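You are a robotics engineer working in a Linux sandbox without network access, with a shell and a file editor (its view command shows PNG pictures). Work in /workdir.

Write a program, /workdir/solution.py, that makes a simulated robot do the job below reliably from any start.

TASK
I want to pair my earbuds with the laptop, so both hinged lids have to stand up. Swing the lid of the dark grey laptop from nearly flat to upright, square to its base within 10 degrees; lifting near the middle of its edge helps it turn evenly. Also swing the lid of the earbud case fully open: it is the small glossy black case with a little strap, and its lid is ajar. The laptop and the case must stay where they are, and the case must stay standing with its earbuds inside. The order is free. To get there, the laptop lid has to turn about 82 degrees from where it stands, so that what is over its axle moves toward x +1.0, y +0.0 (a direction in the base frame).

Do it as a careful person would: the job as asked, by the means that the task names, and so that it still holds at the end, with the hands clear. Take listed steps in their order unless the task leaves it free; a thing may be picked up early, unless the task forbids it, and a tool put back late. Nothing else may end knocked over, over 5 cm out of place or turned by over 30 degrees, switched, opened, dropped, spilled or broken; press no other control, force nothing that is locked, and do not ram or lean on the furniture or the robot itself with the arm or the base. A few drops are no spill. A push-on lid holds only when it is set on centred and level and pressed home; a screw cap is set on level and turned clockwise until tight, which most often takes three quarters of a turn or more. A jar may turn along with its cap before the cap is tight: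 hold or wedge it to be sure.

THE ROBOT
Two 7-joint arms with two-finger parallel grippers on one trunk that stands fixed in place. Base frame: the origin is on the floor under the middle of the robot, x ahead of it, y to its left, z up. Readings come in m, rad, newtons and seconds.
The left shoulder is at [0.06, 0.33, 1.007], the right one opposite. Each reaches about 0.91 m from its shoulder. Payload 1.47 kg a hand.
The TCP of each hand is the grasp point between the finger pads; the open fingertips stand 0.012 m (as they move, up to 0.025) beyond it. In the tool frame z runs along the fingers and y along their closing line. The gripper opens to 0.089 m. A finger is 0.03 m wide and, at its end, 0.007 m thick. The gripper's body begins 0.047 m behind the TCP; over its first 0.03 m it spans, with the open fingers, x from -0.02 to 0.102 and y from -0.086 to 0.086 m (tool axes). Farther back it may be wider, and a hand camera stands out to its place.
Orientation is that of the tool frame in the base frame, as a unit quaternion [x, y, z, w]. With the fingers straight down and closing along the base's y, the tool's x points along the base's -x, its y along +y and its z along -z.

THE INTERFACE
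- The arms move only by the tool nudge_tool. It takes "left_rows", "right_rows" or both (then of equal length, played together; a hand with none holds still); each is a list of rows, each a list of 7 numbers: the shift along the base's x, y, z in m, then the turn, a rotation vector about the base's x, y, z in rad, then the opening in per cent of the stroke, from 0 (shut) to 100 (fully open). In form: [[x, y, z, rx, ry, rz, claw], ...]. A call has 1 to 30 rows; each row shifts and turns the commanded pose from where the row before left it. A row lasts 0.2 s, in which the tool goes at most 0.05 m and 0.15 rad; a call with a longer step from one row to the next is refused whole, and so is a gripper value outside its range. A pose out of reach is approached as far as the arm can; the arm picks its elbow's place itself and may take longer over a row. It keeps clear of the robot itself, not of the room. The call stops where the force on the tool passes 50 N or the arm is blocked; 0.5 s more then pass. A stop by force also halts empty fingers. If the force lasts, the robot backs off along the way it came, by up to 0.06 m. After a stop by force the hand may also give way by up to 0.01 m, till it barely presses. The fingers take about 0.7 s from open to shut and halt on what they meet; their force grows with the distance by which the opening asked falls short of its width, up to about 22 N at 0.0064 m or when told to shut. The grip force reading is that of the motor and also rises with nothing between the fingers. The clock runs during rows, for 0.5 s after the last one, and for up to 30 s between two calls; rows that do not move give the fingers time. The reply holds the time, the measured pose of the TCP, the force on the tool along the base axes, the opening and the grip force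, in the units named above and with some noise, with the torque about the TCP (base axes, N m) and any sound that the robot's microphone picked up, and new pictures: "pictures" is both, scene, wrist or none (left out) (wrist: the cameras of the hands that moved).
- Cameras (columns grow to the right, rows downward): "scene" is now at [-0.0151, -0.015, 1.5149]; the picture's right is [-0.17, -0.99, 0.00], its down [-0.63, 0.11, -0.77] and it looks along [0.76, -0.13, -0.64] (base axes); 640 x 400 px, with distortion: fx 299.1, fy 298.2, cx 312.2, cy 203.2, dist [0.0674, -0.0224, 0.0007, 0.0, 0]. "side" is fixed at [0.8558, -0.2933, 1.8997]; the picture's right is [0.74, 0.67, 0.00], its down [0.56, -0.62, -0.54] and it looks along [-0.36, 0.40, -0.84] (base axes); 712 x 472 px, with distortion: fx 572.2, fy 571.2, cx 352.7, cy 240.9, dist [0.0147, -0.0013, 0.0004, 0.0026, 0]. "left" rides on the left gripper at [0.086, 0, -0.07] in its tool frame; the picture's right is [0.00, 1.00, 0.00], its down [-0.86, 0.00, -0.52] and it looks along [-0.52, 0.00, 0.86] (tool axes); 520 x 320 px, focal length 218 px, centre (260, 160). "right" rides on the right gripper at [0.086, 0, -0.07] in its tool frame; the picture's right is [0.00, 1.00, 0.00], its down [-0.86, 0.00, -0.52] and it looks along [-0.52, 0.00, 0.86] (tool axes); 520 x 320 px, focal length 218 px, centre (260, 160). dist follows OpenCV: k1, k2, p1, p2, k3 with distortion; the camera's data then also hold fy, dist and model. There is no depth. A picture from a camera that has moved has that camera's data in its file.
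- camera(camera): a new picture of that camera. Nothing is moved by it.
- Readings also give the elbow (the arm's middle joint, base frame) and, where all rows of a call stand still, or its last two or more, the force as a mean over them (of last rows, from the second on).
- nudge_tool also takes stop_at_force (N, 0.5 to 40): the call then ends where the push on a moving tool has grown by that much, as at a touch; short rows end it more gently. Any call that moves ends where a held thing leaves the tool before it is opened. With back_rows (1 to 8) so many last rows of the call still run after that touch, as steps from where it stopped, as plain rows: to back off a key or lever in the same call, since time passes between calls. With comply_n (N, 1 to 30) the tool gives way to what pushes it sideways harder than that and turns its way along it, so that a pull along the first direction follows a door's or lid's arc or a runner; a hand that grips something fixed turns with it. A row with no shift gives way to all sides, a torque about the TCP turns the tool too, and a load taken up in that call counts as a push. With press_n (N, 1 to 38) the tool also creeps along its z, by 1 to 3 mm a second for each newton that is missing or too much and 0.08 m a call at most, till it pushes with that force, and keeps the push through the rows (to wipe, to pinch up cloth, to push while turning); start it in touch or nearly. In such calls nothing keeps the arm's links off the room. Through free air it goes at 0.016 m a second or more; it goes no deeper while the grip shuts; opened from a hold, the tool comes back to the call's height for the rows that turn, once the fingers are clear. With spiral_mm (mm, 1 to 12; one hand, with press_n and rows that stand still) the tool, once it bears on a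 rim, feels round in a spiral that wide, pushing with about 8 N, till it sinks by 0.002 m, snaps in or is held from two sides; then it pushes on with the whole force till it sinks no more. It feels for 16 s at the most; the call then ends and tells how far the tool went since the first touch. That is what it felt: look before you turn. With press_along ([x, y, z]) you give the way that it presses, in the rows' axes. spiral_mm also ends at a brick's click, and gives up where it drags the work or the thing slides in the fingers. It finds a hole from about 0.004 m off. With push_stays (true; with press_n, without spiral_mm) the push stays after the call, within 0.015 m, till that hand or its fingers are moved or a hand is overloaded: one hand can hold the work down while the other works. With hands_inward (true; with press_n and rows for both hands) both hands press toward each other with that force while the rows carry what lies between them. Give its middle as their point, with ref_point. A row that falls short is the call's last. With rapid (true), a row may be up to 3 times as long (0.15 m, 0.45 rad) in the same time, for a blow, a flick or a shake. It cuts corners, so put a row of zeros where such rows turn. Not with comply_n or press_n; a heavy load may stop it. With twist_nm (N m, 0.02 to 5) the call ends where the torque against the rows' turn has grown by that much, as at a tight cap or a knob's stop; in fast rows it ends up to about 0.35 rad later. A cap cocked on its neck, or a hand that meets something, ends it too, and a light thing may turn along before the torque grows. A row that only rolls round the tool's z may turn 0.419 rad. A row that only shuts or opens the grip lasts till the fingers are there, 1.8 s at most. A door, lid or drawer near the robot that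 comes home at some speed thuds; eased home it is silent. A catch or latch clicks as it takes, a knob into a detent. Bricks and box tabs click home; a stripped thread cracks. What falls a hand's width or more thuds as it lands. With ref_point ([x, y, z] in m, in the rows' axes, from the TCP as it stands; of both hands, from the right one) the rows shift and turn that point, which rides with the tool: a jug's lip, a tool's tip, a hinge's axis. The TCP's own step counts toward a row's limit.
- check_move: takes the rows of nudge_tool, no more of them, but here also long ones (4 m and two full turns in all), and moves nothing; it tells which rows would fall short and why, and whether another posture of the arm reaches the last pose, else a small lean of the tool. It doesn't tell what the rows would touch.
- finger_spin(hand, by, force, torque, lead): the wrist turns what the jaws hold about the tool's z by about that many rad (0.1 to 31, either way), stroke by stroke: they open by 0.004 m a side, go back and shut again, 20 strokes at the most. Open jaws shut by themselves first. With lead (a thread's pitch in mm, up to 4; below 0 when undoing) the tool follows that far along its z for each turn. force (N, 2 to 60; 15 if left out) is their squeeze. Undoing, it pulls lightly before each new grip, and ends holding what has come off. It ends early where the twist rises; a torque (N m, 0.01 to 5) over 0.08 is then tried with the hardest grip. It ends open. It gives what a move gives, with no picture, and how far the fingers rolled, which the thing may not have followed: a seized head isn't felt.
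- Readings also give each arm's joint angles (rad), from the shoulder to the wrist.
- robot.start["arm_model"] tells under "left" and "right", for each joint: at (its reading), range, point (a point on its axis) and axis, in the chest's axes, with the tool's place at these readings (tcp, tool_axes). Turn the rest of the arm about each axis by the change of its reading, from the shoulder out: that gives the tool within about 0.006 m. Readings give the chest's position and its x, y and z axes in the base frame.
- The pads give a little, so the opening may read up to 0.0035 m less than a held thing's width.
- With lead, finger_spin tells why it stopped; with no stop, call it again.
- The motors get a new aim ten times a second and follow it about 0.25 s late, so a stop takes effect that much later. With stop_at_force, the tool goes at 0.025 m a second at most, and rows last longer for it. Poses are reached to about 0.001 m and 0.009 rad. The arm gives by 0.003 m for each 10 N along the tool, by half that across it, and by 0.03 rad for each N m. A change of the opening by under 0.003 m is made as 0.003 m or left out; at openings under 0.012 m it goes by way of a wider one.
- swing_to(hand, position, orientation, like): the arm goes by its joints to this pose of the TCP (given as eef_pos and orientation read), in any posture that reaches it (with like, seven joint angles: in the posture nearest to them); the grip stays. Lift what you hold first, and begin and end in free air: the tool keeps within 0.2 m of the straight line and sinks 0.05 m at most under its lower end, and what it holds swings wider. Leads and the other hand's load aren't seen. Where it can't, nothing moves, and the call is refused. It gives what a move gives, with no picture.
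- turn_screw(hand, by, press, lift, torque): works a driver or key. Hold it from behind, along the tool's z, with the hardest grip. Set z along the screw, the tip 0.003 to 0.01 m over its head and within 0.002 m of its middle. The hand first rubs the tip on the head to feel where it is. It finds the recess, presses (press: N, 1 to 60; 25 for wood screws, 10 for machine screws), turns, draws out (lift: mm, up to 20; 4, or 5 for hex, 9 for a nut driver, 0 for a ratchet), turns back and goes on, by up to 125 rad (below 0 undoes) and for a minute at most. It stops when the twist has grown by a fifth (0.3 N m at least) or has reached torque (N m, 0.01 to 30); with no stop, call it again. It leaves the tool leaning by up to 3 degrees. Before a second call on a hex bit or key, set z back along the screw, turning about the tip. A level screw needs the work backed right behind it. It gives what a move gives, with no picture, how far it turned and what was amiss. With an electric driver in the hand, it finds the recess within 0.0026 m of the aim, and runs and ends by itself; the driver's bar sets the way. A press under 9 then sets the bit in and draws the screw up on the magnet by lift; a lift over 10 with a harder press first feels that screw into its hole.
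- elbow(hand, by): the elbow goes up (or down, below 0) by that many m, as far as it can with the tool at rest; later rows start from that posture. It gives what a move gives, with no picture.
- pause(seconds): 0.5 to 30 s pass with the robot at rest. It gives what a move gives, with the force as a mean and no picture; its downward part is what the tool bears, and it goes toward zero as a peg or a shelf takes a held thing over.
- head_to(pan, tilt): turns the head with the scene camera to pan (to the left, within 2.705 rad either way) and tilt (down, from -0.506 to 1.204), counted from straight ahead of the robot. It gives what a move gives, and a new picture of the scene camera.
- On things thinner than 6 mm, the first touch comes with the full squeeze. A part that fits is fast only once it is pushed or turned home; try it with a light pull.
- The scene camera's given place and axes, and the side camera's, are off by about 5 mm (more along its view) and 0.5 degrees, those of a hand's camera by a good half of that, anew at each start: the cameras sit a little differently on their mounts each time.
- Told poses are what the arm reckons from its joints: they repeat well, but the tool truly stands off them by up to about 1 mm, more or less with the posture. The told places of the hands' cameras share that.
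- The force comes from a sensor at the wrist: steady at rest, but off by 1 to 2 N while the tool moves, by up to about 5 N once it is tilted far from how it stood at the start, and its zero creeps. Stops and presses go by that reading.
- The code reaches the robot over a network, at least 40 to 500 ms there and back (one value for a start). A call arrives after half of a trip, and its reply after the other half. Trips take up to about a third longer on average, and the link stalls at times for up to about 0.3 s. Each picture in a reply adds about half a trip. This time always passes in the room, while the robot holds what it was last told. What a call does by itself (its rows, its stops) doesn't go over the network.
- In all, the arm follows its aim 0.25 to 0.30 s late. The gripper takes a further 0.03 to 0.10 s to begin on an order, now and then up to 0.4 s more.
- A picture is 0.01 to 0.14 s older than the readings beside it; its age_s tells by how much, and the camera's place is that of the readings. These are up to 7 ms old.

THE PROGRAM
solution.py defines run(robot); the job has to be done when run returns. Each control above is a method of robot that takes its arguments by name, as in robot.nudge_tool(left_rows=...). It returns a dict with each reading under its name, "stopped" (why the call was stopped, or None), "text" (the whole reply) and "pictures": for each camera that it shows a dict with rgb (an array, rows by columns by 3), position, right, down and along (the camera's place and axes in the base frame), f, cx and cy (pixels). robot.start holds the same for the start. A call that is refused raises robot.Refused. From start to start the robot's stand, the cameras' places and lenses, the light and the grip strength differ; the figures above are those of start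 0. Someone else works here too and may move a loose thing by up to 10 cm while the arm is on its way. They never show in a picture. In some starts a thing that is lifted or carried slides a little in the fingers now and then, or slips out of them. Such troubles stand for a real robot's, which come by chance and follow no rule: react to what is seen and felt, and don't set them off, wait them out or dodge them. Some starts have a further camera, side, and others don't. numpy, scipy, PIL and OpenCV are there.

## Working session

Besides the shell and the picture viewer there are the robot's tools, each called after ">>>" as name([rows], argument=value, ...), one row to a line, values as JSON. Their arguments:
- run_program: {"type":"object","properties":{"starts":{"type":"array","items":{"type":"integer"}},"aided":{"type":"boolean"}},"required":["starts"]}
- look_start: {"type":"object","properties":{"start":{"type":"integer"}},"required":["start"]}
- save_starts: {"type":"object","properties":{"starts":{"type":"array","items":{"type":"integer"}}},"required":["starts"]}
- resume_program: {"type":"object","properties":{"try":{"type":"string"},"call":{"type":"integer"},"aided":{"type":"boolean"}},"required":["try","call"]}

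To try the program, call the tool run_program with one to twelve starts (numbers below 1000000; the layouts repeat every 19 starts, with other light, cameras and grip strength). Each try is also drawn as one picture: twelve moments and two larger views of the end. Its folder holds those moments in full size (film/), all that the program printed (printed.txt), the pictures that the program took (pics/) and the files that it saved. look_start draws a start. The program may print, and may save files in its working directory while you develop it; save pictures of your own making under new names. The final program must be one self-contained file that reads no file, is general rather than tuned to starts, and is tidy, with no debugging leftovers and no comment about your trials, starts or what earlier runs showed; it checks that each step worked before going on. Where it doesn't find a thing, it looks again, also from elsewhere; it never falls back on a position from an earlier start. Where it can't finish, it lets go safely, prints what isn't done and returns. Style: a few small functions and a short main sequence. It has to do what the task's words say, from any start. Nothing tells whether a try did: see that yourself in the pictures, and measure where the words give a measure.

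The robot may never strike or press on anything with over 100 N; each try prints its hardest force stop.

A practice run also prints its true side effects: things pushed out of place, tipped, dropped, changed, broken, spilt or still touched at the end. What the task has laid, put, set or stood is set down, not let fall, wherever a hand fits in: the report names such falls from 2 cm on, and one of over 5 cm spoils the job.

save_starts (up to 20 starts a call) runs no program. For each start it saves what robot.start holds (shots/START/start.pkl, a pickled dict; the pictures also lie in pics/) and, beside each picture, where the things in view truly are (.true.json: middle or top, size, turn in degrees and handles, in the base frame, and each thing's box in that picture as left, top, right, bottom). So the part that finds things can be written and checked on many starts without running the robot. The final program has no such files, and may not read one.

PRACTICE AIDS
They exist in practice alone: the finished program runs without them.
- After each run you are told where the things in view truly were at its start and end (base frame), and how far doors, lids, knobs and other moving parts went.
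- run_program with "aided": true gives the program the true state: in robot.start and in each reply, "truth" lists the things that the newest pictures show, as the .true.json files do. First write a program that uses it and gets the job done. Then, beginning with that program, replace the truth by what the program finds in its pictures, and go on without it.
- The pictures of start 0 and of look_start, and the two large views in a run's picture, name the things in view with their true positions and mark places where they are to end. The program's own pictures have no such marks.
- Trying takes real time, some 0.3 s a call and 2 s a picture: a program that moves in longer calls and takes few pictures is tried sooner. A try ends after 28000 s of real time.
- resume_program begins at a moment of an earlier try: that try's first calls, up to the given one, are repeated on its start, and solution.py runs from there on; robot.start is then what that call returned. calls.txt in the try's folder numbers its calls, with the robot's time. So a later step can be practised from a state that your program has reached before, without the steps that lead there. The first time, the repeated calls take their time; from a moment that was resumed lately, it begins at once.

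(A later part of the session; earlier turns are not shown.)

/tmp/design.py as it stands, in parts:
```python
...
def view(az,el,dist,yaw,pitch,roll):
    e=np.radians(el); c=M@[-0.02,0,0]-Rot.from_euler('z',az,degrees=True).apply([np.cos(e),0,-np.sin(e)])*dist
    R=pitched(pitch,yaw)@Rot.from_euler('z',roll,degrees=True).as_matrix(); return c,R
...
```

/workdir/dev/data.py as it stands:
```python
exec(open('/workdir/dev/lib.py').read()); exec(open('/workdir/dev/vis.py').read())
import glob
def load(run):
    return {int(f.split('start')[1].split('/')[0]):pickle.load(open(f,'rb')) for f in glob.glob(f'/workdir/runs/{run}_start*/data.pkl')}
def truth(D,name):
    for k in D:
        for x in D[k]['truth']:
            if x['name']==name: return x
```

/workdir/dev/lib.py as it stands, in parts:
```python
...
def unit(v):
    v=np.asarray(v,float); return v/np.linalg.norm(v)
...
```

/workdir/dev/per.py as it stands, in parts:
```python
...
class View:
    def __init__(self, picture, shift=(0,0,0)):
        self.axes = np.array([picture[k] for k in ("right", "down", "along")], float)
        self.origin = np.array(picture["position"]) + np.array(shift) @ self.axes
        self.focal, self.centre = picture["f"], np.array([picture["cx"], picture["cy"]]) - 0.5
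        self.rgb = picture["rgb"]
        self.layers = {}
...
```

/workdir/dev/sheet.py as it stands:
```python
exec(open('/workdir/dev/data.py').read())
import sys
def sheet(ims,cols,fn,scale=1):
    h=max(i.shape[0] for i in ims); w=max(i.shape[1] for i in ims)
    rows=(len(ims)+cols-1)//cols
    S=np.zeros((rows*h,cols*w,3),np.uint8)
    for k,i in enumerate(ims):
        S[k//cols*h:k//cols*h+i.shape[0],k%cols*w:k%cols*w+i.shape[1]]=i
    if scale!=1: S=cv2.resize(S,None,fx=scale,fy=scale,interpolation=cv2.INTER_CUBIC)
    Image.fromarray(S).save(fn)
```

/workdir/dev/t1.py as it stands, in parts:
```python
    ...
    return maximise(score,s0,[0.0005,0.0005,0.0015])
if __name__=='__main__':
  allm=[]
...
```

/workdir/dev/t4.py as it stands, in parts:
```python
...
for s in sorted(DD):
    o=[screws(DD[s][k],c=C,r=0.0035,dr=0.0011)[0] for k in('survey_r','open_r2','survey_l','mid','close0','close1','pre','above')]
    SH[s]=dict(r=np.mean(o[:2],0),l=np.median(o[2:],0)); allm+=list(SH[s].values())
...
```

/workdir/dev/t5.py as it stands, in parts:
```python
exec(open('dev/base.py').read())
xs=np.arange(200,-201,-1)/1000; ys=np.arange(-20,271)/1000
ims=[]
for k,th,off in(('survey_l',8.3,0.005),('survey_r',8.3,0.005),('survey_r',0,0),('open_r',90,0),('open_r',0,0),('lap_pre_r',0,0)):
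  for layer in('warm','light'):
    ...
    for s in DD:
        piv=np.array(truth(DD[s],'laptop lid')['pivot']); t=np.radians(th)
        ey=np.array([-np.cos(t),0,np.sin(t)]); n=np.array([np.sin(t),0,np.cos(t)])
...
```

View /workdir/pics/laprect.png

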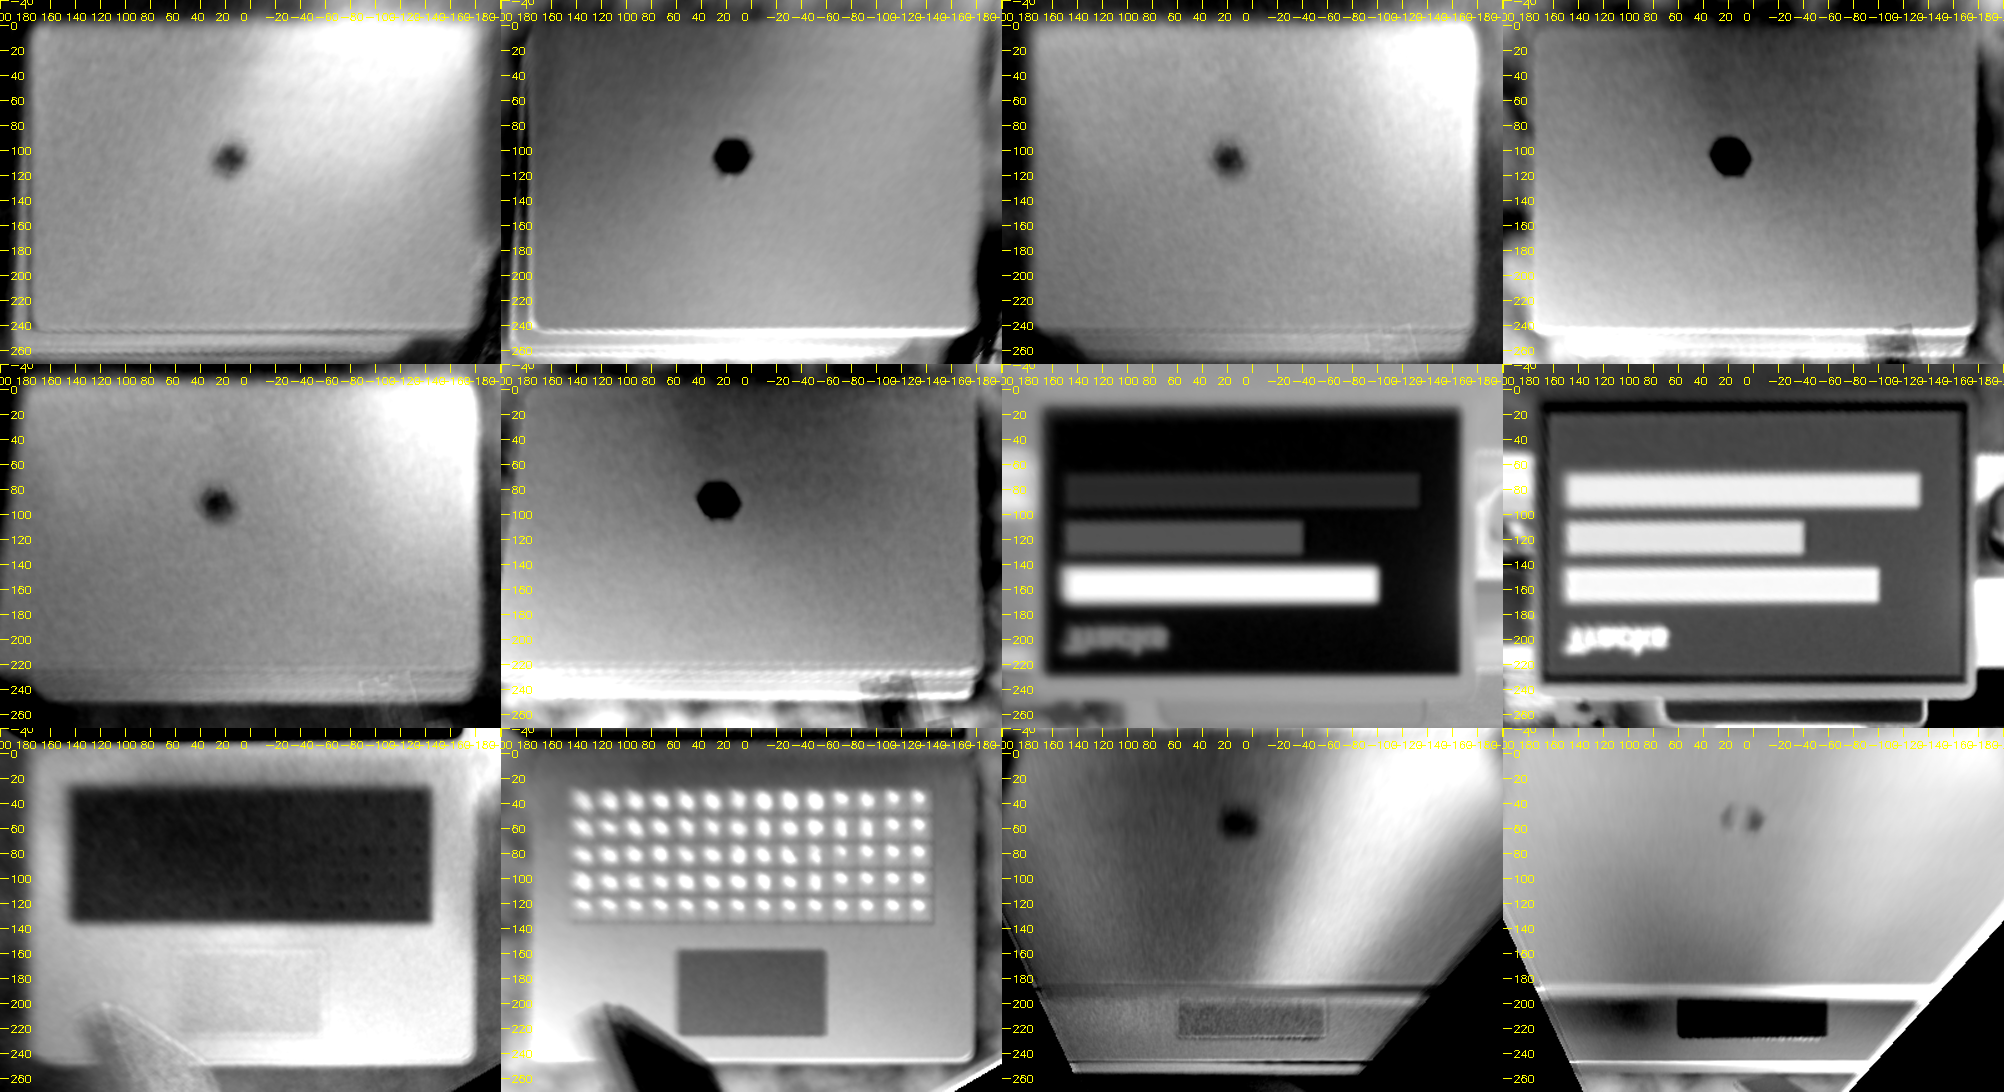

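```bash
cd /workdir; nproc; python -c "import scipy,cv2,numpy;print(scipy.__version__,cv2.__version__,numpy.__version__)"; cat > dev/per2.py <<'E'
from collections import namedtuple
import numpy as np, cv2
from scipy.spatial.transform import Rotation
Cue = namedtuple("Cue", "layer on_lid pairs contrast weight")

def cue(layer, on_lid, contrast, weight, *pairs):
    return Cue(layer, on_lid, np.concatenate(pairs, axis=1) / 1000, contrast, weight)
def edge(start, end, towards_bright, count=8):
    points = np.linspace(start, end, count)
    return np.array([points + towards_bright, points - towards_bright])
def mark(start, end, *around, count=1):
    points = np.linspace(start, end, count)
    return np.concatenate([[points, points + sign * np.array(step)] for step in around for sign in (1, -1)], axis=1)
def panel(near, far, half, gap):
    return np.concatenate([edge((-near, 10 - half, 0), (-near, half - 10, 0), (gap, 0, 0)),
        edge((-far, 10 - half, 0), (-far, half - 10, 0), (-gap, 0, 0)),
        edge((-near - 10, half, 0), (10 - far, half, 0), (0, gap, 0)),
        edge((-near - 10, -half, 0), (10 - far, -half, 0), (0, -gap, 0))], axis=1)
def ring(centre, bright, dark, count=12):
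    t = np.linspace(0, 2 * np.pi, count, endpoint=False)
    return np.array([centre + r * np.column_stack([np.cos(t), np.sin(t), 0 * t]) for r in (bright, dark)])

class View:
    def __init__(self, picture, shift=(0,0,0)):
        self.axes = np.array([picture[k] for k in ("right", "down", "along")], float)
        self.origin = np.array(picture["position"]) + np.array(shift) @ self.axes
        self.focal, self.centre = picture["f"], np.array([picture["cx"], picture["cy"]]) - 0.5
        self.rgb = picture["rgb"].astype(np.float32)
        self.cache = {}
    def layers(self, blur):
        if blur not in self.cache:
            logs = np.log(cv2.GaussianBlur(self.rgb, (0, 0), blur) + 8)
            self.cache[blur] = {"light": logs.mean(axis=2), "warm": logs[..., 0] - logs[..., 2]}
        return self.cache[blur]
    def pixels(self, points):
        local = (points - self.origin) @ self.axes.T
        return self.centre + self.focal * local[..., :2] / np.maximum(local[..., 2:], 1e-3)
    def sample(self, layer, blur, points):
        return cv2.remap(self.layers(blur)[layer], self.pixels(points).astype(np.float32), None, cv2.INTER_LINEAR, borderValue=np.nan)

def agreement(views, cues, poses, blur):
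    body = Rotation.from_euler("ZXY", poses[:, 3:6], degrees=True)
    turns = [body.as_matrix(), (body * Rotation.from_euler("y", poses[:, 6:], degrees=True)).as_matrix()]
    out = []
    for c in cues:
        sides = [poses[:, None, :3] + side @ turns[c.on_lid].transpose(0, 2, 1) for side in c.pairs]
        steps = [np.subtract(*[view.sample(c.layer, blur, side) for side in sides]) for view in views]
        out.append(np.nan_to_num(np.tanh(np.array(steps) * blur / c.contrast)).mean(axis=(0, 2)))
    return np.array(out)
def total(views,cues,poses,blur):
    return np.array([c.weight for c in cues]) @ agreement(views,cues,poses,blur)

def fit(views, cues, guess, reach, blur, first=20000, rounds=24):
    rng = np.random.default_rng(0)
    trials = guess + reach * rng.uniform(-1, 1, (first, 7))
    for k in range(rounds):
        scores = total(views, cues, trials, max(round(blur * 0.9 ** k,1), 0.8))
        best = trials[np.argsort(-scores)[:max(20, int(400 * 0.75 ** k))]]
        parents = best[rng.integers(len(best), size=max(400,len(best)*8))]
        steps = reach * rng.normal(size=parents.shape) * 0.08 * 0.85 ** k
        a, b = best[rng.integers(len(best), size=(2, len(parents)))]
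        trials = np.vstack([best, np.clip(parents + steps + (a - b) * rng.uniform(0,1,(len(parents),1))**2, guess - reach, guess + reach)])
    return best[0], scores.max()
E
cat > dev/base.py <<'E'
exec(open('/workdir/dev/sheet.py').read()); exec(open('/workdir/dev/per2.py').read())
import time
DD=load('012'); SH=pickle.load(open('/workdir/dev/sh.pkl','rb'))
def V(s,k): return View(DD[s][k],SH[s]['r' if k in('survey_r','lap0','lap_pre_r','open_r','open_r2') else 'l'])
def rect(s,k,o,ex,ey,xs,ys,layer,blur=0.5):
    P=o+np.asarray(xs)[None,:,None]*ex+np.asarray(ys)[:,None,None]*ey
    return V(s,k).sample(layer,blur,P)
def grid(im,xs,ys,step,lo,hi,scale=1):
    g=np.clip((np.nan_to_num(im,nan=lo)-lo)/(hi-lo),0,1); g=np.repeat((g*255).astype(np.uint8)[...,None],3,2)
    g=cv2.resize(g,None,fx=scale,fy=scale,interpolation=cv2.INTER_CUBIC)
    for ax,vals in((1,xs),(0,ys)):
        for i,v in enumerate(vals):
            if abs(v/step-round(v/step))<1e-6:
                p=int((i+0.5)*scale)
                if ax: cv2.line(g,(p,0),(p,8),(255,255,0)); cv2.putText(g,str(int(round(v*1000))),(p-10,20),0,0.35,(255,255,0))
                else: cv2.line(g,(0,p),(8,p),(255,255,0)); cv2.putText(g,str(int(round(v*1000))),(10,p+4),0,0.35,(255,255,0))
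    return g
def tpose(s,name,k=None):
    x=truth(DD[s] if k is None else {k:DD[s][k]},name); a=unit(x['axis'])
    return np.array([*x['pivot'],np.degrees(np.arctan2(-a[0],a[1])),np.degrees(np.arcsin(a[2])),0,x['now']])
def err(p,t): 
    e=p-t; e[:3]*=1000; return e.round(1)
np.set_printoptions(linewidth=200,precision=2)
E
cat > dev/t6.py <<'E'
exec(open('dev/base.py').read())
LAPTOP=[
 cue("warm",True,0.12,3,edge((-15,177,3),(-230,177,3),(0,-4,0)),edge((-15,-177,3),(-230,-177,3),(0,4,0)),edge((0,-160,5),(0,160,5),(-5,0,0))),
 cue("warm",False,0.12,1,edge((-248,-160,-5),(-248,160,-5),(5,0,0))),
 cue("light",True,0.15,1,mark((-245,-160,3),(-245,160,3),(5,0,0),count=8)),
 cue("light",True,0.3,1,ring((-105,16,5),20,10)),
 cue("warm",True,0.4,3,panel(15,227,166,4)),
 cue("warm",False,0.2,1,panel(27,135,145,4)),
 cue("light",False,0.3,1,panel(157,225,60,4)),
]
if __name__=='__main__':
  for s in sorted(DD):
    t0=time.time(); vs=[V(s,'survey_l'),V(s,'survey_r')]
    p,q=fit(vs,LAPTOP[:4],np.array([0.78,0,0.92,0,0,0,8]),np.array([0.2,0.3,0.12,25,0,0,0]),4)
    print(s,err(p,tpose(s,'laptop lid')),round(q,2),agreement(vs,LAPTOP,p[None],0.8)[:,0],round(time.time()-t0,1))
E
python dev/t6.py
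```

```text
2
1.16.1 4.12.0 2.3.5
4 [-0.4  1.2  6.7  0.2  0.   0.  -0.3] 3.81 [0.64 0.62 0.57 0.71 0.   0.01 0.02] 0.6
5 [-5.3  2.2  5.2 -0.2  0.   0.  -0.3] 3.02 [ 0.46  0.63  0.33  0.66 -0.    0.    0.06] 0.5
6 [ 1.2  0.3  3.5  0.   0.   0.  -0.3] 4.39 [ 0.63  0.77  0.86  0.88  0.   -0.01 -0.2 ] 0.5
7 [-0.1 -3.9  3.3 -0.1  0.   0.  -0.3] 4.06 [ 0.64  0.7   0.69  0.74  0.01 -0.01 -0.01] 0.5
8 [ 0.5  1.6  6.8  0.4  0.   0.  -0.3] 4.11 [0.68 0.57 0.77 0.75 0.01 0.   0.13] 0.5
9 [-1.6 -2.2  2.9 -0.1  0.   0.  -0.3] 3.4 [ 0.56  0.51  0.62  0.59  0.01 -0.02  0.05] 0.5
10 [-0.6  1.4  4.5  0.   0.   0.  -0.3] 4.07 [ 0.7   0.5   0.68  0.78 -0.   -0.01  0.16] 0.5
11 [ 1.  -2.1  3.4  0.   0.   0.  -0.3] 4.1 [0.66 0.78 0.57 0.78 0.   0.01 0.03] 0.5
12 [ 0.1 -1.9  2.3  0.3  0.   0.  -0.3] 4.31 [ 0.64  0.73  0.83  0.84  0.   -0.01  0.15] 0.5
13 [-1.4  1.3  5.2 -0.   0.   0.  -0.3] 3.98 [0.58 0.75 0.72 0.77 0.   0.   0.13] 0.5
14 [-0.8 -3.7  5.5 -0.   0.   0.  -0.3] 4.17 [ 0.68  0.52  0.76  0.86  0.01 -0.02  0.15] 0.5
15 [-4.8 -2.   7.5  0.4  0.   0.  -0.3] 3.37 [ 0.63  0.66  0.11  0.73  0.   -0.01 -0.02] 0.5
```

```bash
cd /workdir; cat > dev/t7.py <<'E'
exec(open('dev/base.py').read())
from scipy.optimize import minimize
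def data(keys,name='laptop lid'):
    return [([V(s,k) for k in keys],tpose(s,name,keys[0])[None]) for s in DD]
def scan(dat,make,x0,label,step=1.0):
    f=lambda x:-np.mean([agreement(vs,[make(*x)],p,0.8)[0,0] for vs,p in dat])
    x0=np.array(x0,float)
    r=minimize(f,x0,method='Nelder-Mead',options=dict(initial_simplex=np.vstack([x0,x0+step*np.eye(len(x0))]),xatol=0.05,fatol=1e-4))
    print(label,r.x,round(-f(x0),3),'->',round(-r.fun,3))
if __name__=='__main__':
  for keys in(['survey_l'],['survey_r'],['lap0'],['lap_pre_r'],['survey_l','survey_r','lap0','lap_pre_r']):
    d=data(keys); print(keys)
    scan(d,lambda w:cue("warm",True,0.12,1,edge((-15,w,3),(-230,w,3),(0,-4,0))),[177],' left',2)
    scan(d,lambda w:cue("warm",True,0.12,1,edge((-15,-w,3),(-230,-w,3),(0,4,0))),[177],' right',2)
    scan(d,lambda r:cue("warm",True,0.12,1,edge((-r,-160,5),(-r,160,5),(-5,0,0))),[0],' back',2)
    scan(d,lambda r:cue("warm",False,0.12,1,edge((-r,-160,-7),(-r,160,-7),(5,0,0))),[248],' basefront',2)
    scan(d,lambda r:cue("light",True,0.15,1,mark((-r,-160,4),(-r,160,4),(4,0,0),count=8)),[245],' ridge',2)
    scan(d,lambda r:cue("light",False,0.15,1,mark((-r,-160,-1),(-r,160,-1),(4,0,0),count=8)),[245],' baseridge',2)
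    scan(d,lambda r,a:cue("light",True,0.3,1,ring((-r,a,5),20,10)),[105,16],' logo',2)
  scan(d,lambda r,a,z:cue("light",True,0.3,1,ring((-r,a,z),19,12)),[105,16,5],' logo',2)
  scan(d,lambda r,z:cue("light",True,0.15,1,mark((-r,-160,z),(-r,160,z),(4,0,0),count=8)),[245,4],' ridge',2)
  scan(d,lambda r,z:cue("warm",False,0.12,1,edge((-r,-160,z),(-r,160,z),(5,0,0))),[248,-7],' basefront',2)
E
python dev/t7.py
```

```text
['survey_l']
 left [172.77] 0.237 -> 0.479
 right [187.52] 0.243 -> 0.426
 back [-4.72] 0.546 -> 0.633
 basefront [251.64] 0.509 -> 0.559
 ridge [245.] 0.529 -> 0.529
 baseridge [244.94] 0.657 -> 0.658
 logo [105.    15.25] 0.82 -> 0.823
['survey_r']
 left [179.66] 0.497 -> 0.554
 right [179.47] 0.717 -> 0.808
 back [-4.12] 0.578 -> 0.657
 basefront [248.75] 0.699 -> 0.704
 ridge [244.2] 0.352 -> 0.388
 baseridge [244.45] 0.438 -> 0.459
 logo [105.45  18.7 ] 0.785 -> 0.834
['lap0']
 left [180.57] 0.509 -> 0.619
 right [179.53] 0.774 -> 0.886
 back [-3.82] 0.654 -> 0.749
 basefront [248.94] 0.722 -> 0.729
 ridge [244.56] 0.569 -> 0.592
 baseridge [244.78] 0.625 -> 0.63
 logo [105.6   18.51] 0.889 -> 0.933
['lap_pre_r']
 left [182.25] 0.191 -> 0.301
 right [177.62] 0.185 -> 0.185
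 back [23.7] -0.233 -> 0.056
 basefront [250.59] 0.483 -> 0.576
 ridge [245.3] 0.472 -> 0.485
 baseridge [246.64] 0.278 -> 0.581
 logo [104.03  18.07] 0.271 -> 0.295
['survey_l', 'survey_r', 'lap0', 'lap_pre_r']
 left [183.03] 0.358 -> 0.452
 right [180.03] 0.48 -> 0.55
 back [-3.12] 0.386 -> 0.423
 basefront [249.78] 0.603 -> 0.631
 ridge [244.81] 0.481 -> 0.484
 baseridge [245.44] 0.5 -> 0.509
 logo [105.13  17.64] 0.691 -> 0.708
 logo [106.45  17.69   5.96] 0.572 -> 0.604
 ridge [244.43   3.58] 0.481 -> 0.489
 basefront [247.76 -12.2 ] 0.603 -> 0.635
```

```bash
cd /workdir; cat > dev/t6.py <<'E'
exec(open('dev/base.py').read())
LAPTOP=[
 cue("warm",True,0.12,2,edge((-15,180,3),(-230,180,3),(0,-4,0)),edge((-15,-180,3),(-230,-180,3),(0,4,0)),edge((4,-160,5),(4,160,5),(-5,0,0))),
 cue("warm",False,0.12,1,edge((-248,-160,-12),(-248,160,-12),(5,0,0))),
 cue("light",True,0.15,1,mark((-244.5,-160,3.6),(-244.5,160,3.6),(3,0,3),count=8)),
 cue("light",False,0.15,1,mark((-245.3,-160,-1),(-245.3,160,-1),(3,0,3),count=8)),
 cue("light",True,0.3,1,ring((-106,17.5,6),19,12)),
 cue("light",False,0.3,1,panel(157,225,60,4)),
 cue("warm",False,0.2,1,panel(27,135,145,4)),
 cue("warm",True,0.4,3,panel(15,227,166,4)),
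]
def tip(p): return p[:3]+Rotation.from_euler('z',p[3],degrees=True).apply([-0.24,0,0])
if __name__=='__main__':
  E=[]
  for s in sorted(DD):
    t0=time.time(); vs=[V(s,'survey_l'),V(s,'survey_r')]
    p,q=fit(vs,LAPTOP[:5],np.array([0.78,0,0.92,0,0,0,8]),np.array([0.2,0.3,0.12,25,0,0,0]),4)
    print(s,err(p,tpose(s,'laptop lid')),round(q,2),agreement(vs,LAPTOP,p[None],0.8)[:,0],round(time.time()-t0,1))
    n=V(s,'lap_pre_r')
    p2,q=fit(vs+[n],LAPTOP[:6],p,np.array([0.01,0.01,0.01,2,0,0,2]),2,first=3000)
    print('   ',err(p2,tpose(s,'laptop lid')),round(q,2),agreement([n],LAPTOP,p2[None],0.8)[:,0],total([n],LAPTOP,p2[None],0.8))
    vs=[V(s,'open_l'),V(s,'open_r')]
    p3,q=fit(vs,LAPTOP,np.r_[p2[:6],65],np.array([0.02,0.02,0.005,5,0,0,60]),3,first=5000)
    print('   ',err(p3,tpose(s,'laptop lid','open_r')),round(q,2),agreement(vs,LAPTOP,p3[None],0.8)[:,0])
    E.append([err(p,tpose(s,'laptop lid')),err(p2,tpose(s,'laptop lid')),err(p3,tpose(s,'laptop lid','open_r'))])
  print(np.mean(E,0)); print(np.std(E,0))
E
python dev/t6.py
```

```text
4 [ 0.   2.8  1.7 -0.1  0.   0.  -0.3] 3.54 [ 0.64  0.48  0.5   0.53  0.74  0.06  0.01 -0.  ] 0.7
    [-0.2  3.   0.2 -0.1  0.   0.  -0. ] 3.38 [ 0.17  0.54  0.58  0.61  0.55  0.43 -0.02 -0.  ] [3.03]
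    [ 0.2  0.5 -1.7  0.2  0.   0.  -0.4] 4.39 [-0.1   0.54 -0.02  0.66  0.13  0.78  0.5   0.66]
5 [-5.3  2.9  1.6 -0.4  0.   0.  -0.3] 2.67 [ 0.5   0.46  0.35  0.29  0.56  0.05  0.02 -0.01] 0.6
    [-5.4  1.4  3.5 -0.5  0.   0.  -0.5] 2.5 [-0.02  0.54  0.52  0.61  0.08  0.41  0.   -0.02] [2.08]
    [-3.8  2.7  0.2  0.3  0.   0.   1.7] 3.25 [-0.27  0.56  0.15  0.17  0.11  0.56  0.41  0.61]
6 [ 1.7  0.3  0.7 -0.   0.   0.  -0.3] 4.66 [ 0.63  0.84  0.86  0.87  0.82 -0.2  -0.01  0.  ] 0.6
    [ 2.5  0.4 -2.3 -0.1  0.   0.   0.3] 3.91 [ 0.14  0.6   0.62  0.62  0.4   0.41 -0.02 -0.01] [2.87]
    [ 2.1 -3.3 -2.  -0.4  0.   0.  28.4] 4.42 [0.07 0.78 0.39 0.64 0.01 0.58 0.46 0.47]
7 [-0.3 -2.9  1.2 -0.   0.   0.  -0.3] 3.94 [ 0.58  0.59  0.75  0.75  0.7   0.   -0.    0.  ] 0.6
    [-0.7 -2.4  0.5 -0.1  0.   0.  -0. ] 3.58 [ 0.22  0.6   0.62  0.58  0.27  0.42 -0.02 -0.01] [2.88]
    [-0.4 -3.3 -0.1  0.   0.   0.  -0.1] 4.73 [-0.13  0.54  0.34  0.69  0.14  0.62  0.52  0.71]
8 [ 1.1  3.8  2.1  0.   0.   0.  -0.3] 4.12 [ 0.61  0.56  0.71  0.81  0.81  0.11 -0.01 -0.01] 0.6
    [ 1.7  3.5 -3.1  0.1  0.   0.   0.5] 3.41 [ 0.15  0.59  0.6   0.47  0.27  0.4  -0.03 -0.  ] [2.6]
    [ 0.8  2.   0.7  0.   0.   0.  26.2] 4.1 [ 0.01  0.61  0.31  0.73 -0.07  0.6   0.5   0.47]
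9 [-1.4 -0.2 -0.8 -0.1  0.   0.  -0.3] 3.24 [ 0.48  0.5   0.6   0.64  0.55  0.07 -0.   -0.  ] 0.6
    [-1.4 -1.  -1.7 -0.2  0.   0.   0.3] 3.0 [ 0.15  0.49  0.56  0.56  0.06  0.44 -0.05 -0.01] [2.35]
    [-1.1 -1.4 -3.2  0.1  0.   0.  -0.7] 4.02 [-0.28  0.58  0.17  0.58  0.2   0.5   0.44  0.71]
10 [-0.8  2.1  1.8 -0.1  0.   0.  -0.3] 3.98 [ 0.62  0.49  0.63  0.8   0.82  0.15 -0.   -0.  ] 0.7
    [-0.1  2.8 -1.3 -0.1  0.   0.   0.2] 3.59 [ 0.13  0.56  0.59  0.6   0.23  0.43 -0.02 -0.01] [2.63]
    [-1.   3.5 -0.4  0.1  0.   0.   0.5] 4.39 [-0.18  0.47  0.23  0.7   0.07  0.72  0.5   0.68]
11 [ 1.4 -1.6 -0.  -0.1  0.   0.  -0.3] 3.67 [ 0.59  0.75  0.52  0.51  0.72  0.04 -0.    0.  ] 0.6
    [ 1.2 -1.3 -1.1 -0.1  0.   0.   0.2] 3.35 [ 0.07  0.54  0.61  0.62  0.31  0.44  0.   -0.  ] [2.67]
    [ 0.3 -1.  -0.7 -0.   0.   0.  -0.4] 4.16 [-0.19  0.69  0.27  0.27  0.16  0.53  0.52  0.7 ]
12 [-0.2 -2.2 -0.1  0.1  0.   0.  -0.3] 4.38 [ 0.56  0.72  0.81  0.88  0.85  0.11 -0.01  0.  ] 0.6
    [-0.3 -1.1 -1.1 -0.   0.   0.   0.4] 4.0 [ 0.08  0.53  0.61  0.59  0.52  0.48 -0.    0.  ] [2.92]
    [ 0.3 -4.  -1.8 -0.2  0.   0.  30.2] 4.18 [-0.05  0.72  0.35  0.73  0.06  0.6   0.51  0.45]
13 [-1.2  4.   2.4 -0.   0.   0.  -0.3] 3.91 [ 0.58  0.72  0.68  0.64  0.73  0.11 -0.   -0.01] 0.7
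    [-0.4  3.5 -1.2 -0.1  0.   0.   0.2] 3.37 [-0.08  0.52  0.62  0.61  0.19  0.42 -0.01 -0.  ] [2.18]
    [ -1.4   2.7   0.7   0.1   0.    0.  -62.9] 3.54 [0.36 0.63 0.07 0.71 0.29 0.6  0.46 0.02]
14 [-0.7 -3.2  2.6 -0.3  0.   0.  -0.3] 4.2 [ 0.61  0.55  0.74  0.83  0.86  0.14 -0.02  0.01] 0.7
    [-0.3 -2.8 -0.3 -0.2  0.   0.   0.2] 3.7 [ 0.11  0.6   0.61  0.58  0.2   0.41 -0.02  0.  ] [2.61]
    [-1.7 -2.1  1.3  0.1  0.   0.   0. ] 4.72 [-0.08  0.57  0.27  0.68  0.07  0.7   0.51  0.7 ]
15 [ 0.3 -3.3  1.9 -0.   0.   0.  -0.3] 2.99 [ 0.48  0.55  0.4   0.4   0.67  0.11  0.01 -0.  ] 0.6
    [ 1.8  0.2 -2.9 -0.1  0.   0.   0.1] 2.83 [ 0.19  0.57  0.6   0.49  0.22  0.39 -0.02 -0.  ] [2.61]
    [ 1.3 -2.3 -2.3 -0.1  0.   0.  31.5] 3.74 [-0.03  0.71  0.24  0.42  0.09  0.63  0.38  0.44]
[[-0.45  0.21  1.26 -0.08  0.    0.   -0.3 ]
 [-0.13  0.52 -0.9  -0.12  0.    0.    0.16]
 [-0.37 -0.5  -0.78  0.02  0.    0.    4.5 ]]
[[ 1.74  2.7   1.03  0.13  0.    0.    0.  ]
 [ 1.95  2.19  1.7   0.14  0.    0.    0.24]
 [ 1.5   2.56  1.35  0.18  0.    0.   24.35]]
```

```bash
cd /workdir; cat > dev/t8.py <<'E'
exec(open('dev/t6.py').read().split("if __name__")[0])
th=np.arange(0,126,5.)
print(th)
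for s in (6,13,15):
    vs=[V(s,'open_l'),V(s,'open_r')]; t=tpose(s,'laptop lid','open_r')
    P=np.tile(t,(len(th),1)); P[:,6]=th
    for c in (cue("warm",True,0.4,3,panel(15,227,166,4)),cue("warm",True,1.0,3,panel(15,227,166,6)),cue("warm",True,2.0,3,panel(15,227,166,6))):
      for b in(0.8,3):
        print(s,b,(agreement(vs,[c],P,b)[0]*100).round().astype(int))
v=V(6,'open_r'); print(v.layers(0.8)['warm'][40:160:6,300])
E
python dev/t8.py
```

```text
[  0.   5.  10.  15.  20.  25.  30.  35.  40.  45.  50.  55.  60.  65.  70.  75.  80.  85.  90.  95. 100. 105. 110. 115. 120. 125.]
6 0.8 [ 1 -2 -1 -1  0  2  1  0 -1 -3 10  8 13 18 20 36 40 49 67 51 41 41 40 41 48 50]
6 3 [ 4 -3 -1 -1  1  4  2 -2 -3  0 23 23 36 49 38 53 47 61 69 56 54 53 54 55 56 56]
6 0.8 [ 1 -1 -1  0  0  1  1  0  0 -2  8  8 10 15 14 29 32 40 55 42 36 34 34 36 40 43]
6 3 [ 2 -2 -1 -1  0  2  1 -1 -2  0 18 19 30 39 33 48 44 58 67 56 53 52 52 54 55 55]
6 0.8 [ 0 -1  0  0  0  1  0  0  0 -1  5  5  7  9  8 17 19 24 34 26 22 22 21 22 25 27]
6 3 [ 1 -1  0  0  0  1  1 -1 -1  0 14 14 21 27 22 36 36 47 59 49 45 43 44 46 48 49]
13 0.8 [ 1 -2 -1  1  1  0  0  0  0  0 12 10 17 26 27 42 43 52 59 41 36 33 31 31 35 39]
13 3 [-1 -8 -6 -5 -5 -4 -5 -4 -2  7 24 26 40 44 36 53 50 66 66 57 54 52 53 55 56 56]
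13 0.8 [ 0 -1 -1  0  0  0  0  0  0  0  9  8 13 19 19 31 32 41 45 33 29 25 24 24 27 30]
13 3 [-1 -5 -4 -3 -3 -3 -3 -3 -2  4 20 21 32 36 31 48 47 62 63 55 51 49 49 51 53 53]
13 0.8 [ 0 -1  0  0  0  0  0  0  0  0  5  6  8 11 11 18 19 23 26 19 16 14 13 13 15 17]
13 3 [-1 -3 -2 -2 -2 -1 -2 -1 -1  2 14 15 22 25 22 36 37 48 52 45 40 37 37 38 40 42]
15 0.8 [ 1 -1  0  1  1  1  0  1  1  0 11  9 14 17 17 29 31 47 62 41 39 38 38 36 39 46]
15 3 [ 1 -3  0  0  0  0  3  2  2  4 19 17 31 39 30 49 48 66 68 57 50 47 48 51 57 57]
15 0.8 [ 0 -1  0  0  0  0  1  1  0  0  9  7 10 13 11 21 24 38 48 33 30 29 29 28 31 36]
15 3 [ 1 -2  0  0  0  0  2  1  1  2 16 15 25 30 25 43 43 62 64 55 49 46 46 48 53 55]
15 0.8 [ 0  0  0  0  0  0  0  0  0  0  5  5  6  8  6 12 14 22 29 19 18 17 17 16 18 21]
15 3 [ 0 -1  0  0  0  0  1  0  1  1 12 12 18 21 16 30 32 48 53 44 39 38 38 39 42 46]
[ 0.25  0.34 -0.02 -1.21 -1.3  -1.25 -1.27 -1.29 -1.02  1.32  1.34  0.23 -1.31 -1.31 -1.24 -0.86 -0.88 -1.3  -1.25 -1.25]
```

```bash
cd /workdir; cat > dev/t9.py <<'E'
exec(open('dev/base.py').read())
xs=np.arange(400,-451,-2)/10000; ys=np.arange(300,-301,-2)/10000
ims=[]
for k,plane in(('close0','u'),('close1','u'),('pre','u'),('mid','u'),('above','u'),('after0','u'),('close0','f'),('close1','f'),('pre','f'),('mid','f'),('after0','f'),('after1','f')):
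    acc=[]
    for s in DD:
        if s==6 and k[0]=='a': continue
        t=tpose(s,'earbud case lid',k); M=Rotation.from_euler('ZXY',t[3:6],degrees=True).as_matrix()
        if plane=='u': im=rect(s,k,t[:3],M[:,1],M[:,0],xs,ys,'light')
        else: im=rect(s,k,t[:3]-0.021*M[:,0],M[:,1],M[:,2],xs,ys,'light')
        acc.append(im-np.nanmedian(im))
    m=np.nanmean(acc,0)
    ims.append(grid(m,xs,ys,0.01,-1.1,1.0,1.4))
sheet(ims,3,'pics/caserect.png')
E
python dev/t9.py 2>/dev/null
```

```text
(no output)
```

View /workdir/pics/caserect.png

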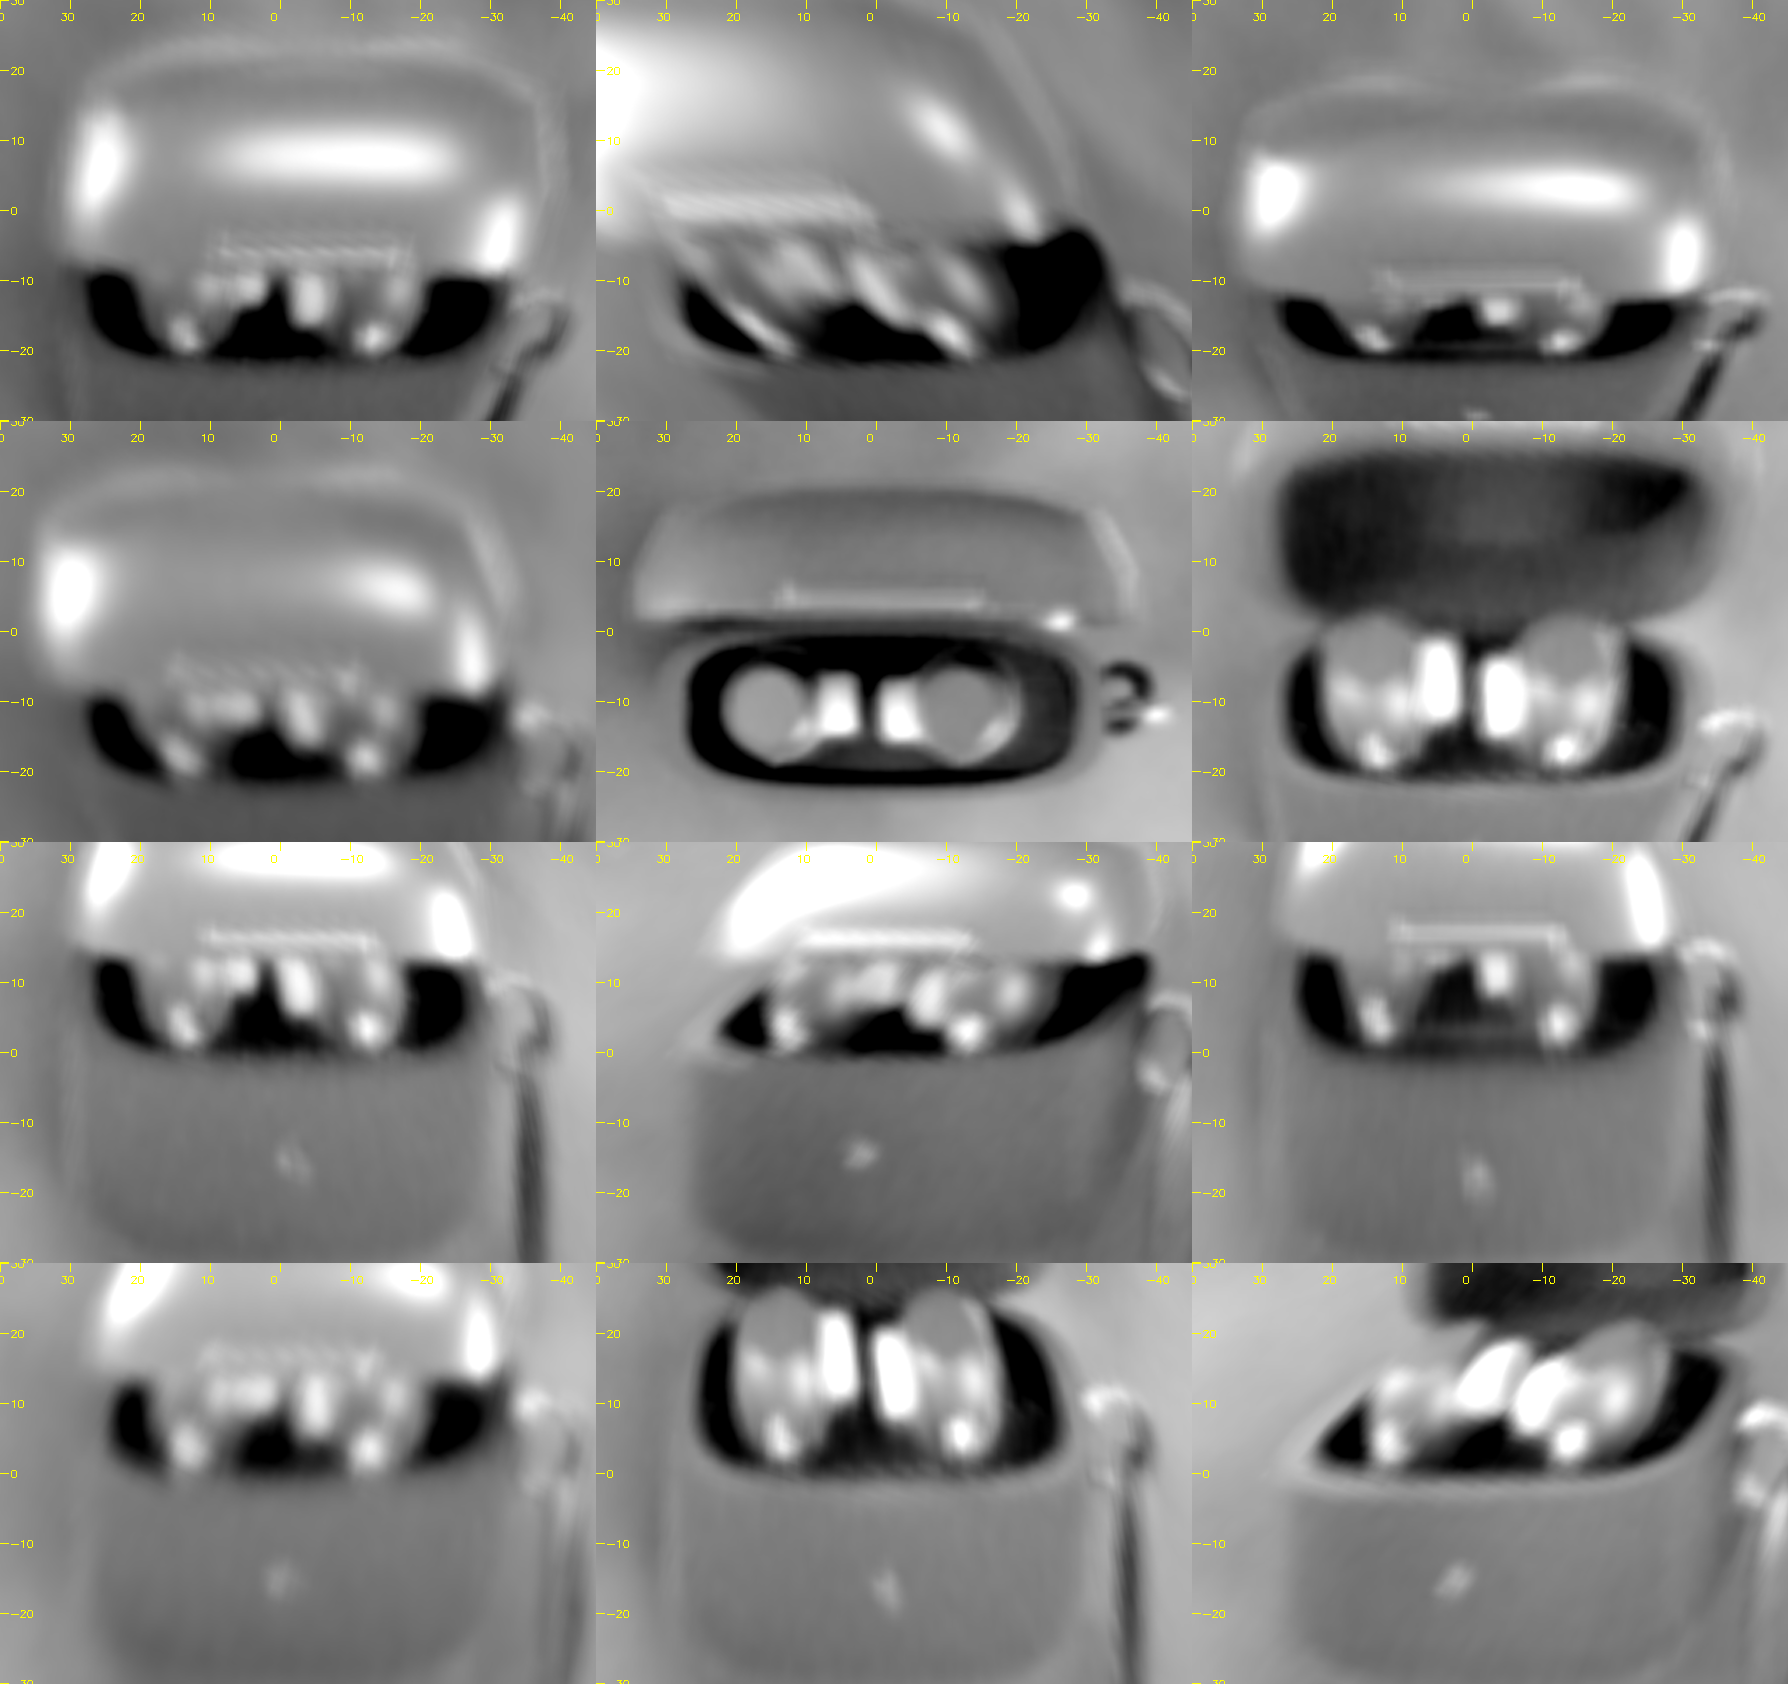

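```bash
cd /workdir; cat > dev/t10.py <<'E'
exec(open('dev/t7.py').read().split("if __name__")[0])
def cdata(keys):
    return [([V(s,k) for k in keys],tpose(s,'earbud case lid',keys[0])[None]) for s in DD if s!=6 or keys[0][0]!='a']
def oval(f,u,deep,wide,angles,gap=1.3,a0=0,e=0.55):
    t=np.radians(np.concatenate([angles,np.negative(angles)]))
    shape=np.column_stack([-np.cos(t),np.sin(t),0*t]); shape=np.sign(shape)*np.abs(shape)**e
    return np.array([(f,a0,u)+shape*(deep+g,wide+g,0) for g in(gap,-gap)])
if __name__=='__main__':
  d=cdata(['close0','close1','pre','mid']); da=cdata(['above','after0','after1'])
  for dd,n in((d,'ajar'),(da,'open')):
    print(n)
    scan(dd,lambda f,a,u:cue("light",False,0.2,1,mark((f,a,u),(f,a,u),(0,2.5,0),(0,0,3))),[-23,0,-13],' led')
    scan(dd,lambda f,a,u:cue("light",False,0.5,1,mark((f,a,u),(f,a,u),(0,3,0),(2,0,2))),[-19.5,12.5,1],' L')
    scan(dd,lambda f,a,u:cue("light",False,0.5,1,mark((f,a,u),(f,a,u),(0,3,0),(2,0,2))),[-19.5,-12.5,1],' R')
    scan(dd,lambda f,a,u:cue("light",False,0.5,1,mark((f,a,u),(f,a,u),(0,4,0),(6,0,0))),[-11,4,3],' tipL')
    scan(dd,lambda f,a,u:cue("light",False,0.5,1,mark((f,a,u),(f,a,u),(0,4,0),(6,0,0))),[-11,-3.5,3],' tipR')
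    scan(dd,lambda r,z:cue("light",True,0.2,1,mark((-r,-9,z),(-r,9,z),(0,0,2),count=5)),[24,2.5],' lip')
    scan(dd,lambda f,u,dp,w,a0,e:cue("light",False,0.5,1,oval(f,u,dp,w,[2,5,35,45,55,65,75,85],a0=a0,e=e/10)),[-11.3,0,10.3,27.3,0,5.5],' rim')
    scan(dd,lambda u,dp,w:cue("light",False,0.5,1,oval(-11.3,u,dp,w,[2,5,35,45,55,65,75,85])),[0,10.3,27.3],' rim')
  scan(d,lambda r,z,k:cue("light",True,0.5,1,edge((-r,20,z),(-r+k,25,z),(0,0,1.3),3),edge((-r,-20,z),(-r+k,-25,z),(0,0,1.3),3)),[21,0,2],' lidedge')
  scan(cdata(['after0','after1']),lambda f,u,dp,w:cue("light",True,0.3,1,oval(f,u,dp,w,[2,10,20,35,45,55,65,75,85])),[-11.3,0,10.3,27.3],' cavity')
E
python dev/t10.py
```

```text
ajar
 led [-24.25  -0.78 -11.04] 0.407 -> 0.475
 L [-20.46  13.71   3.16] 0.496 -> 0.736
 R [-20.34 -12.52   2.54] 0.722 -> 0.767
 tipL [-14.48   4.85   4.17] 0.175 -> 0.527
 tipR [-16.31  -3.91   3.78] 0.066 -> 0.783
 lip [24.72  3.5 ] 0.286 -> 0.486
 rim [-11.87   0.9   10.67  27.53  -1.     5.41] 0.676 -> 0.724
 rim [-0.13 10.29 27.7 ] 0.676 -> 0.683
open
 led [-24.72  -0.87 -10.75] 0.253 -> 0.405
 L [-18.52  14.03   1.43] 0.26 -> 0.595
 R [-18.37 -12.35   1.83] 0.282 -> 0.656
 tipL [-12.34   5.13   6.97] 0.541 -> 0.902
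 tipR [-13.46  -3.5    4.97] 0.771 -> 0.906
 lip [25.33  1.43] 0.334 -> 0.521
 rim [-11.31   0.86  10.82  27.35  -1.23   5.13] 0.786 -> 0.867
 rim [ 0.42 10.62 27.4 ] 0.786 -> 0.795
 lidedge [23.72  0.47  1.76] 0.682 -> 0.742
 cavity [-17.64  -0.24   5.25  25.31] 0.726 -> 0.9
```

```bash
cd /workdir; cat > dev/t11.py <<'E'
exec(open('dev/t10.py').read().split("if __name__")[0])
def spot(p,*around): return mark(p,p,*around)
CASE=[
 cue("light",False,0.5,3,oval(-11.6,0.9,10.7,27.5,[2,5,35,45,55,65,75,85],e=0.53)),
 cue("light",False,0.2,1,spot((-24.4,0,-11),(0,2.5,0),(0,0,3))),
 cue("light",False,0.5,1,spot((-19.5,14.8,2.3),(0,3,0),(2,0,2)),spot((-19.5,-11.5,2.3),(0,3,0),(2,0,2))),
 cue("light",True,0.2,1,mark((-25,-9,2.5),(-25,9,2.5),(0,0,2),count=5)),
 cue("light",True,0.5,1,edge((-23.7,20,0.5),(-22,25,0.5),(0,0,1.3),3),edge((-23.7,-20,0.5),(-22,-25,0.5),(0,0,1.3),3)),
 cue("light",True,0.3,1,oval(-11.6,0,10.7,27,[2,10,20,35,45,55,65,75],e=0.53)),
 cue("light",False,0.5,0.5,spot((-13,6,5.5),(0,4,0),(6,0,0))),
 cue("light",False,0.5,0.5,spot((-13,-2.6,5),(0,4,0),(6,0,0))),
]
if __name__=='__main__':
  rng=np.random.default_rng(1)
  for keys in(['mid'],['mid','close0','close1'],['pre'],['close0','close1','pre'],['above'],['above','after0']):
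    E=[]; print(keys)
    for s in sorted(DD):
      t0=time.time(); vs=[V(s,k) for k in keys]; t=tpose(s,'earbud case lid',keys[0])
      g=np.r_[t[:3]+rng.uniform(-1,1,3)*[0.008,0.008,0.004],0,0,0,60]
      p,q=fit(vs,CASE,g,np.array([0.02,0.02,0.012,40,25,0,45]),3,first=40000)
      print(' ',s,err(p,t),round(q,2),agreement(vs,CASE,p[None],0.8)[:,0],round(total(vs,CASE,t[None]-[0,0.001,0,0,0,0,0],0.8)[0],2),round(time.time()-t0,1)); E.append(err(p,t))
    print('  median',np.median(E,0),'std',np.std(E,0))
E
python dev/t11.py
```

```text
Traceback (most recent call last):
  File "/workdir/dev/t11.py", line 1, in <module>
    exec(open('dev/t10.py').read().split("if __name__")[0])
    ~~~~^^^^^^^^^^^^^^^^^^^^^^^^^^^^^^^^^^^^^^^^^^^^^^^^^^^
  File "<string>", line 1
    exec(open('dev/t7.py').read().split("
                                        ^
SyntaxError: unterminated string literal (detected at line 1)
```

```bash
cd /workdir; sed -i "1s/.*/exec(open('dev\/t10.py').read().split('\\\\nif __name__')[0])/" dev/t11.py; head -1 dev/t11.py; python dev/t11.py
```

```text
exec(open('dev/t10.py').read().split('\nif __name__')[0])
['mid']Traceback (most recent call last):
  File "/workdir/dev/t11.py", line 20, in <module>
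    p,q=fit(vs,CASE,g,np.array([0.02,0.02,0.012,40,25,0,45]),3,first=40000)
        ~~~^^^^^^^^^^^^^^^^^^^^^^^^^^^^^^^^^^^^^^^^^^^^^^^^^^^^^^^^^^^^^^^^
  File "<string>", line 57, in fit
  File "<string>", line 51, in total
  File "<string>", line 47, in agreement
  File "<string>", line 39, in sample
cv2.error: OpenCV(4.12.0) /io/opencv/modules/imgproc/src/imgwarp.cpp:1713: error: (-215:Assertion failed) dst.cols < SHRT_MAX && dst.rows < SHRT_MAX && src.cols < SHRT_MAX && src.rows < SHRT_MAX in function 'remap'
```

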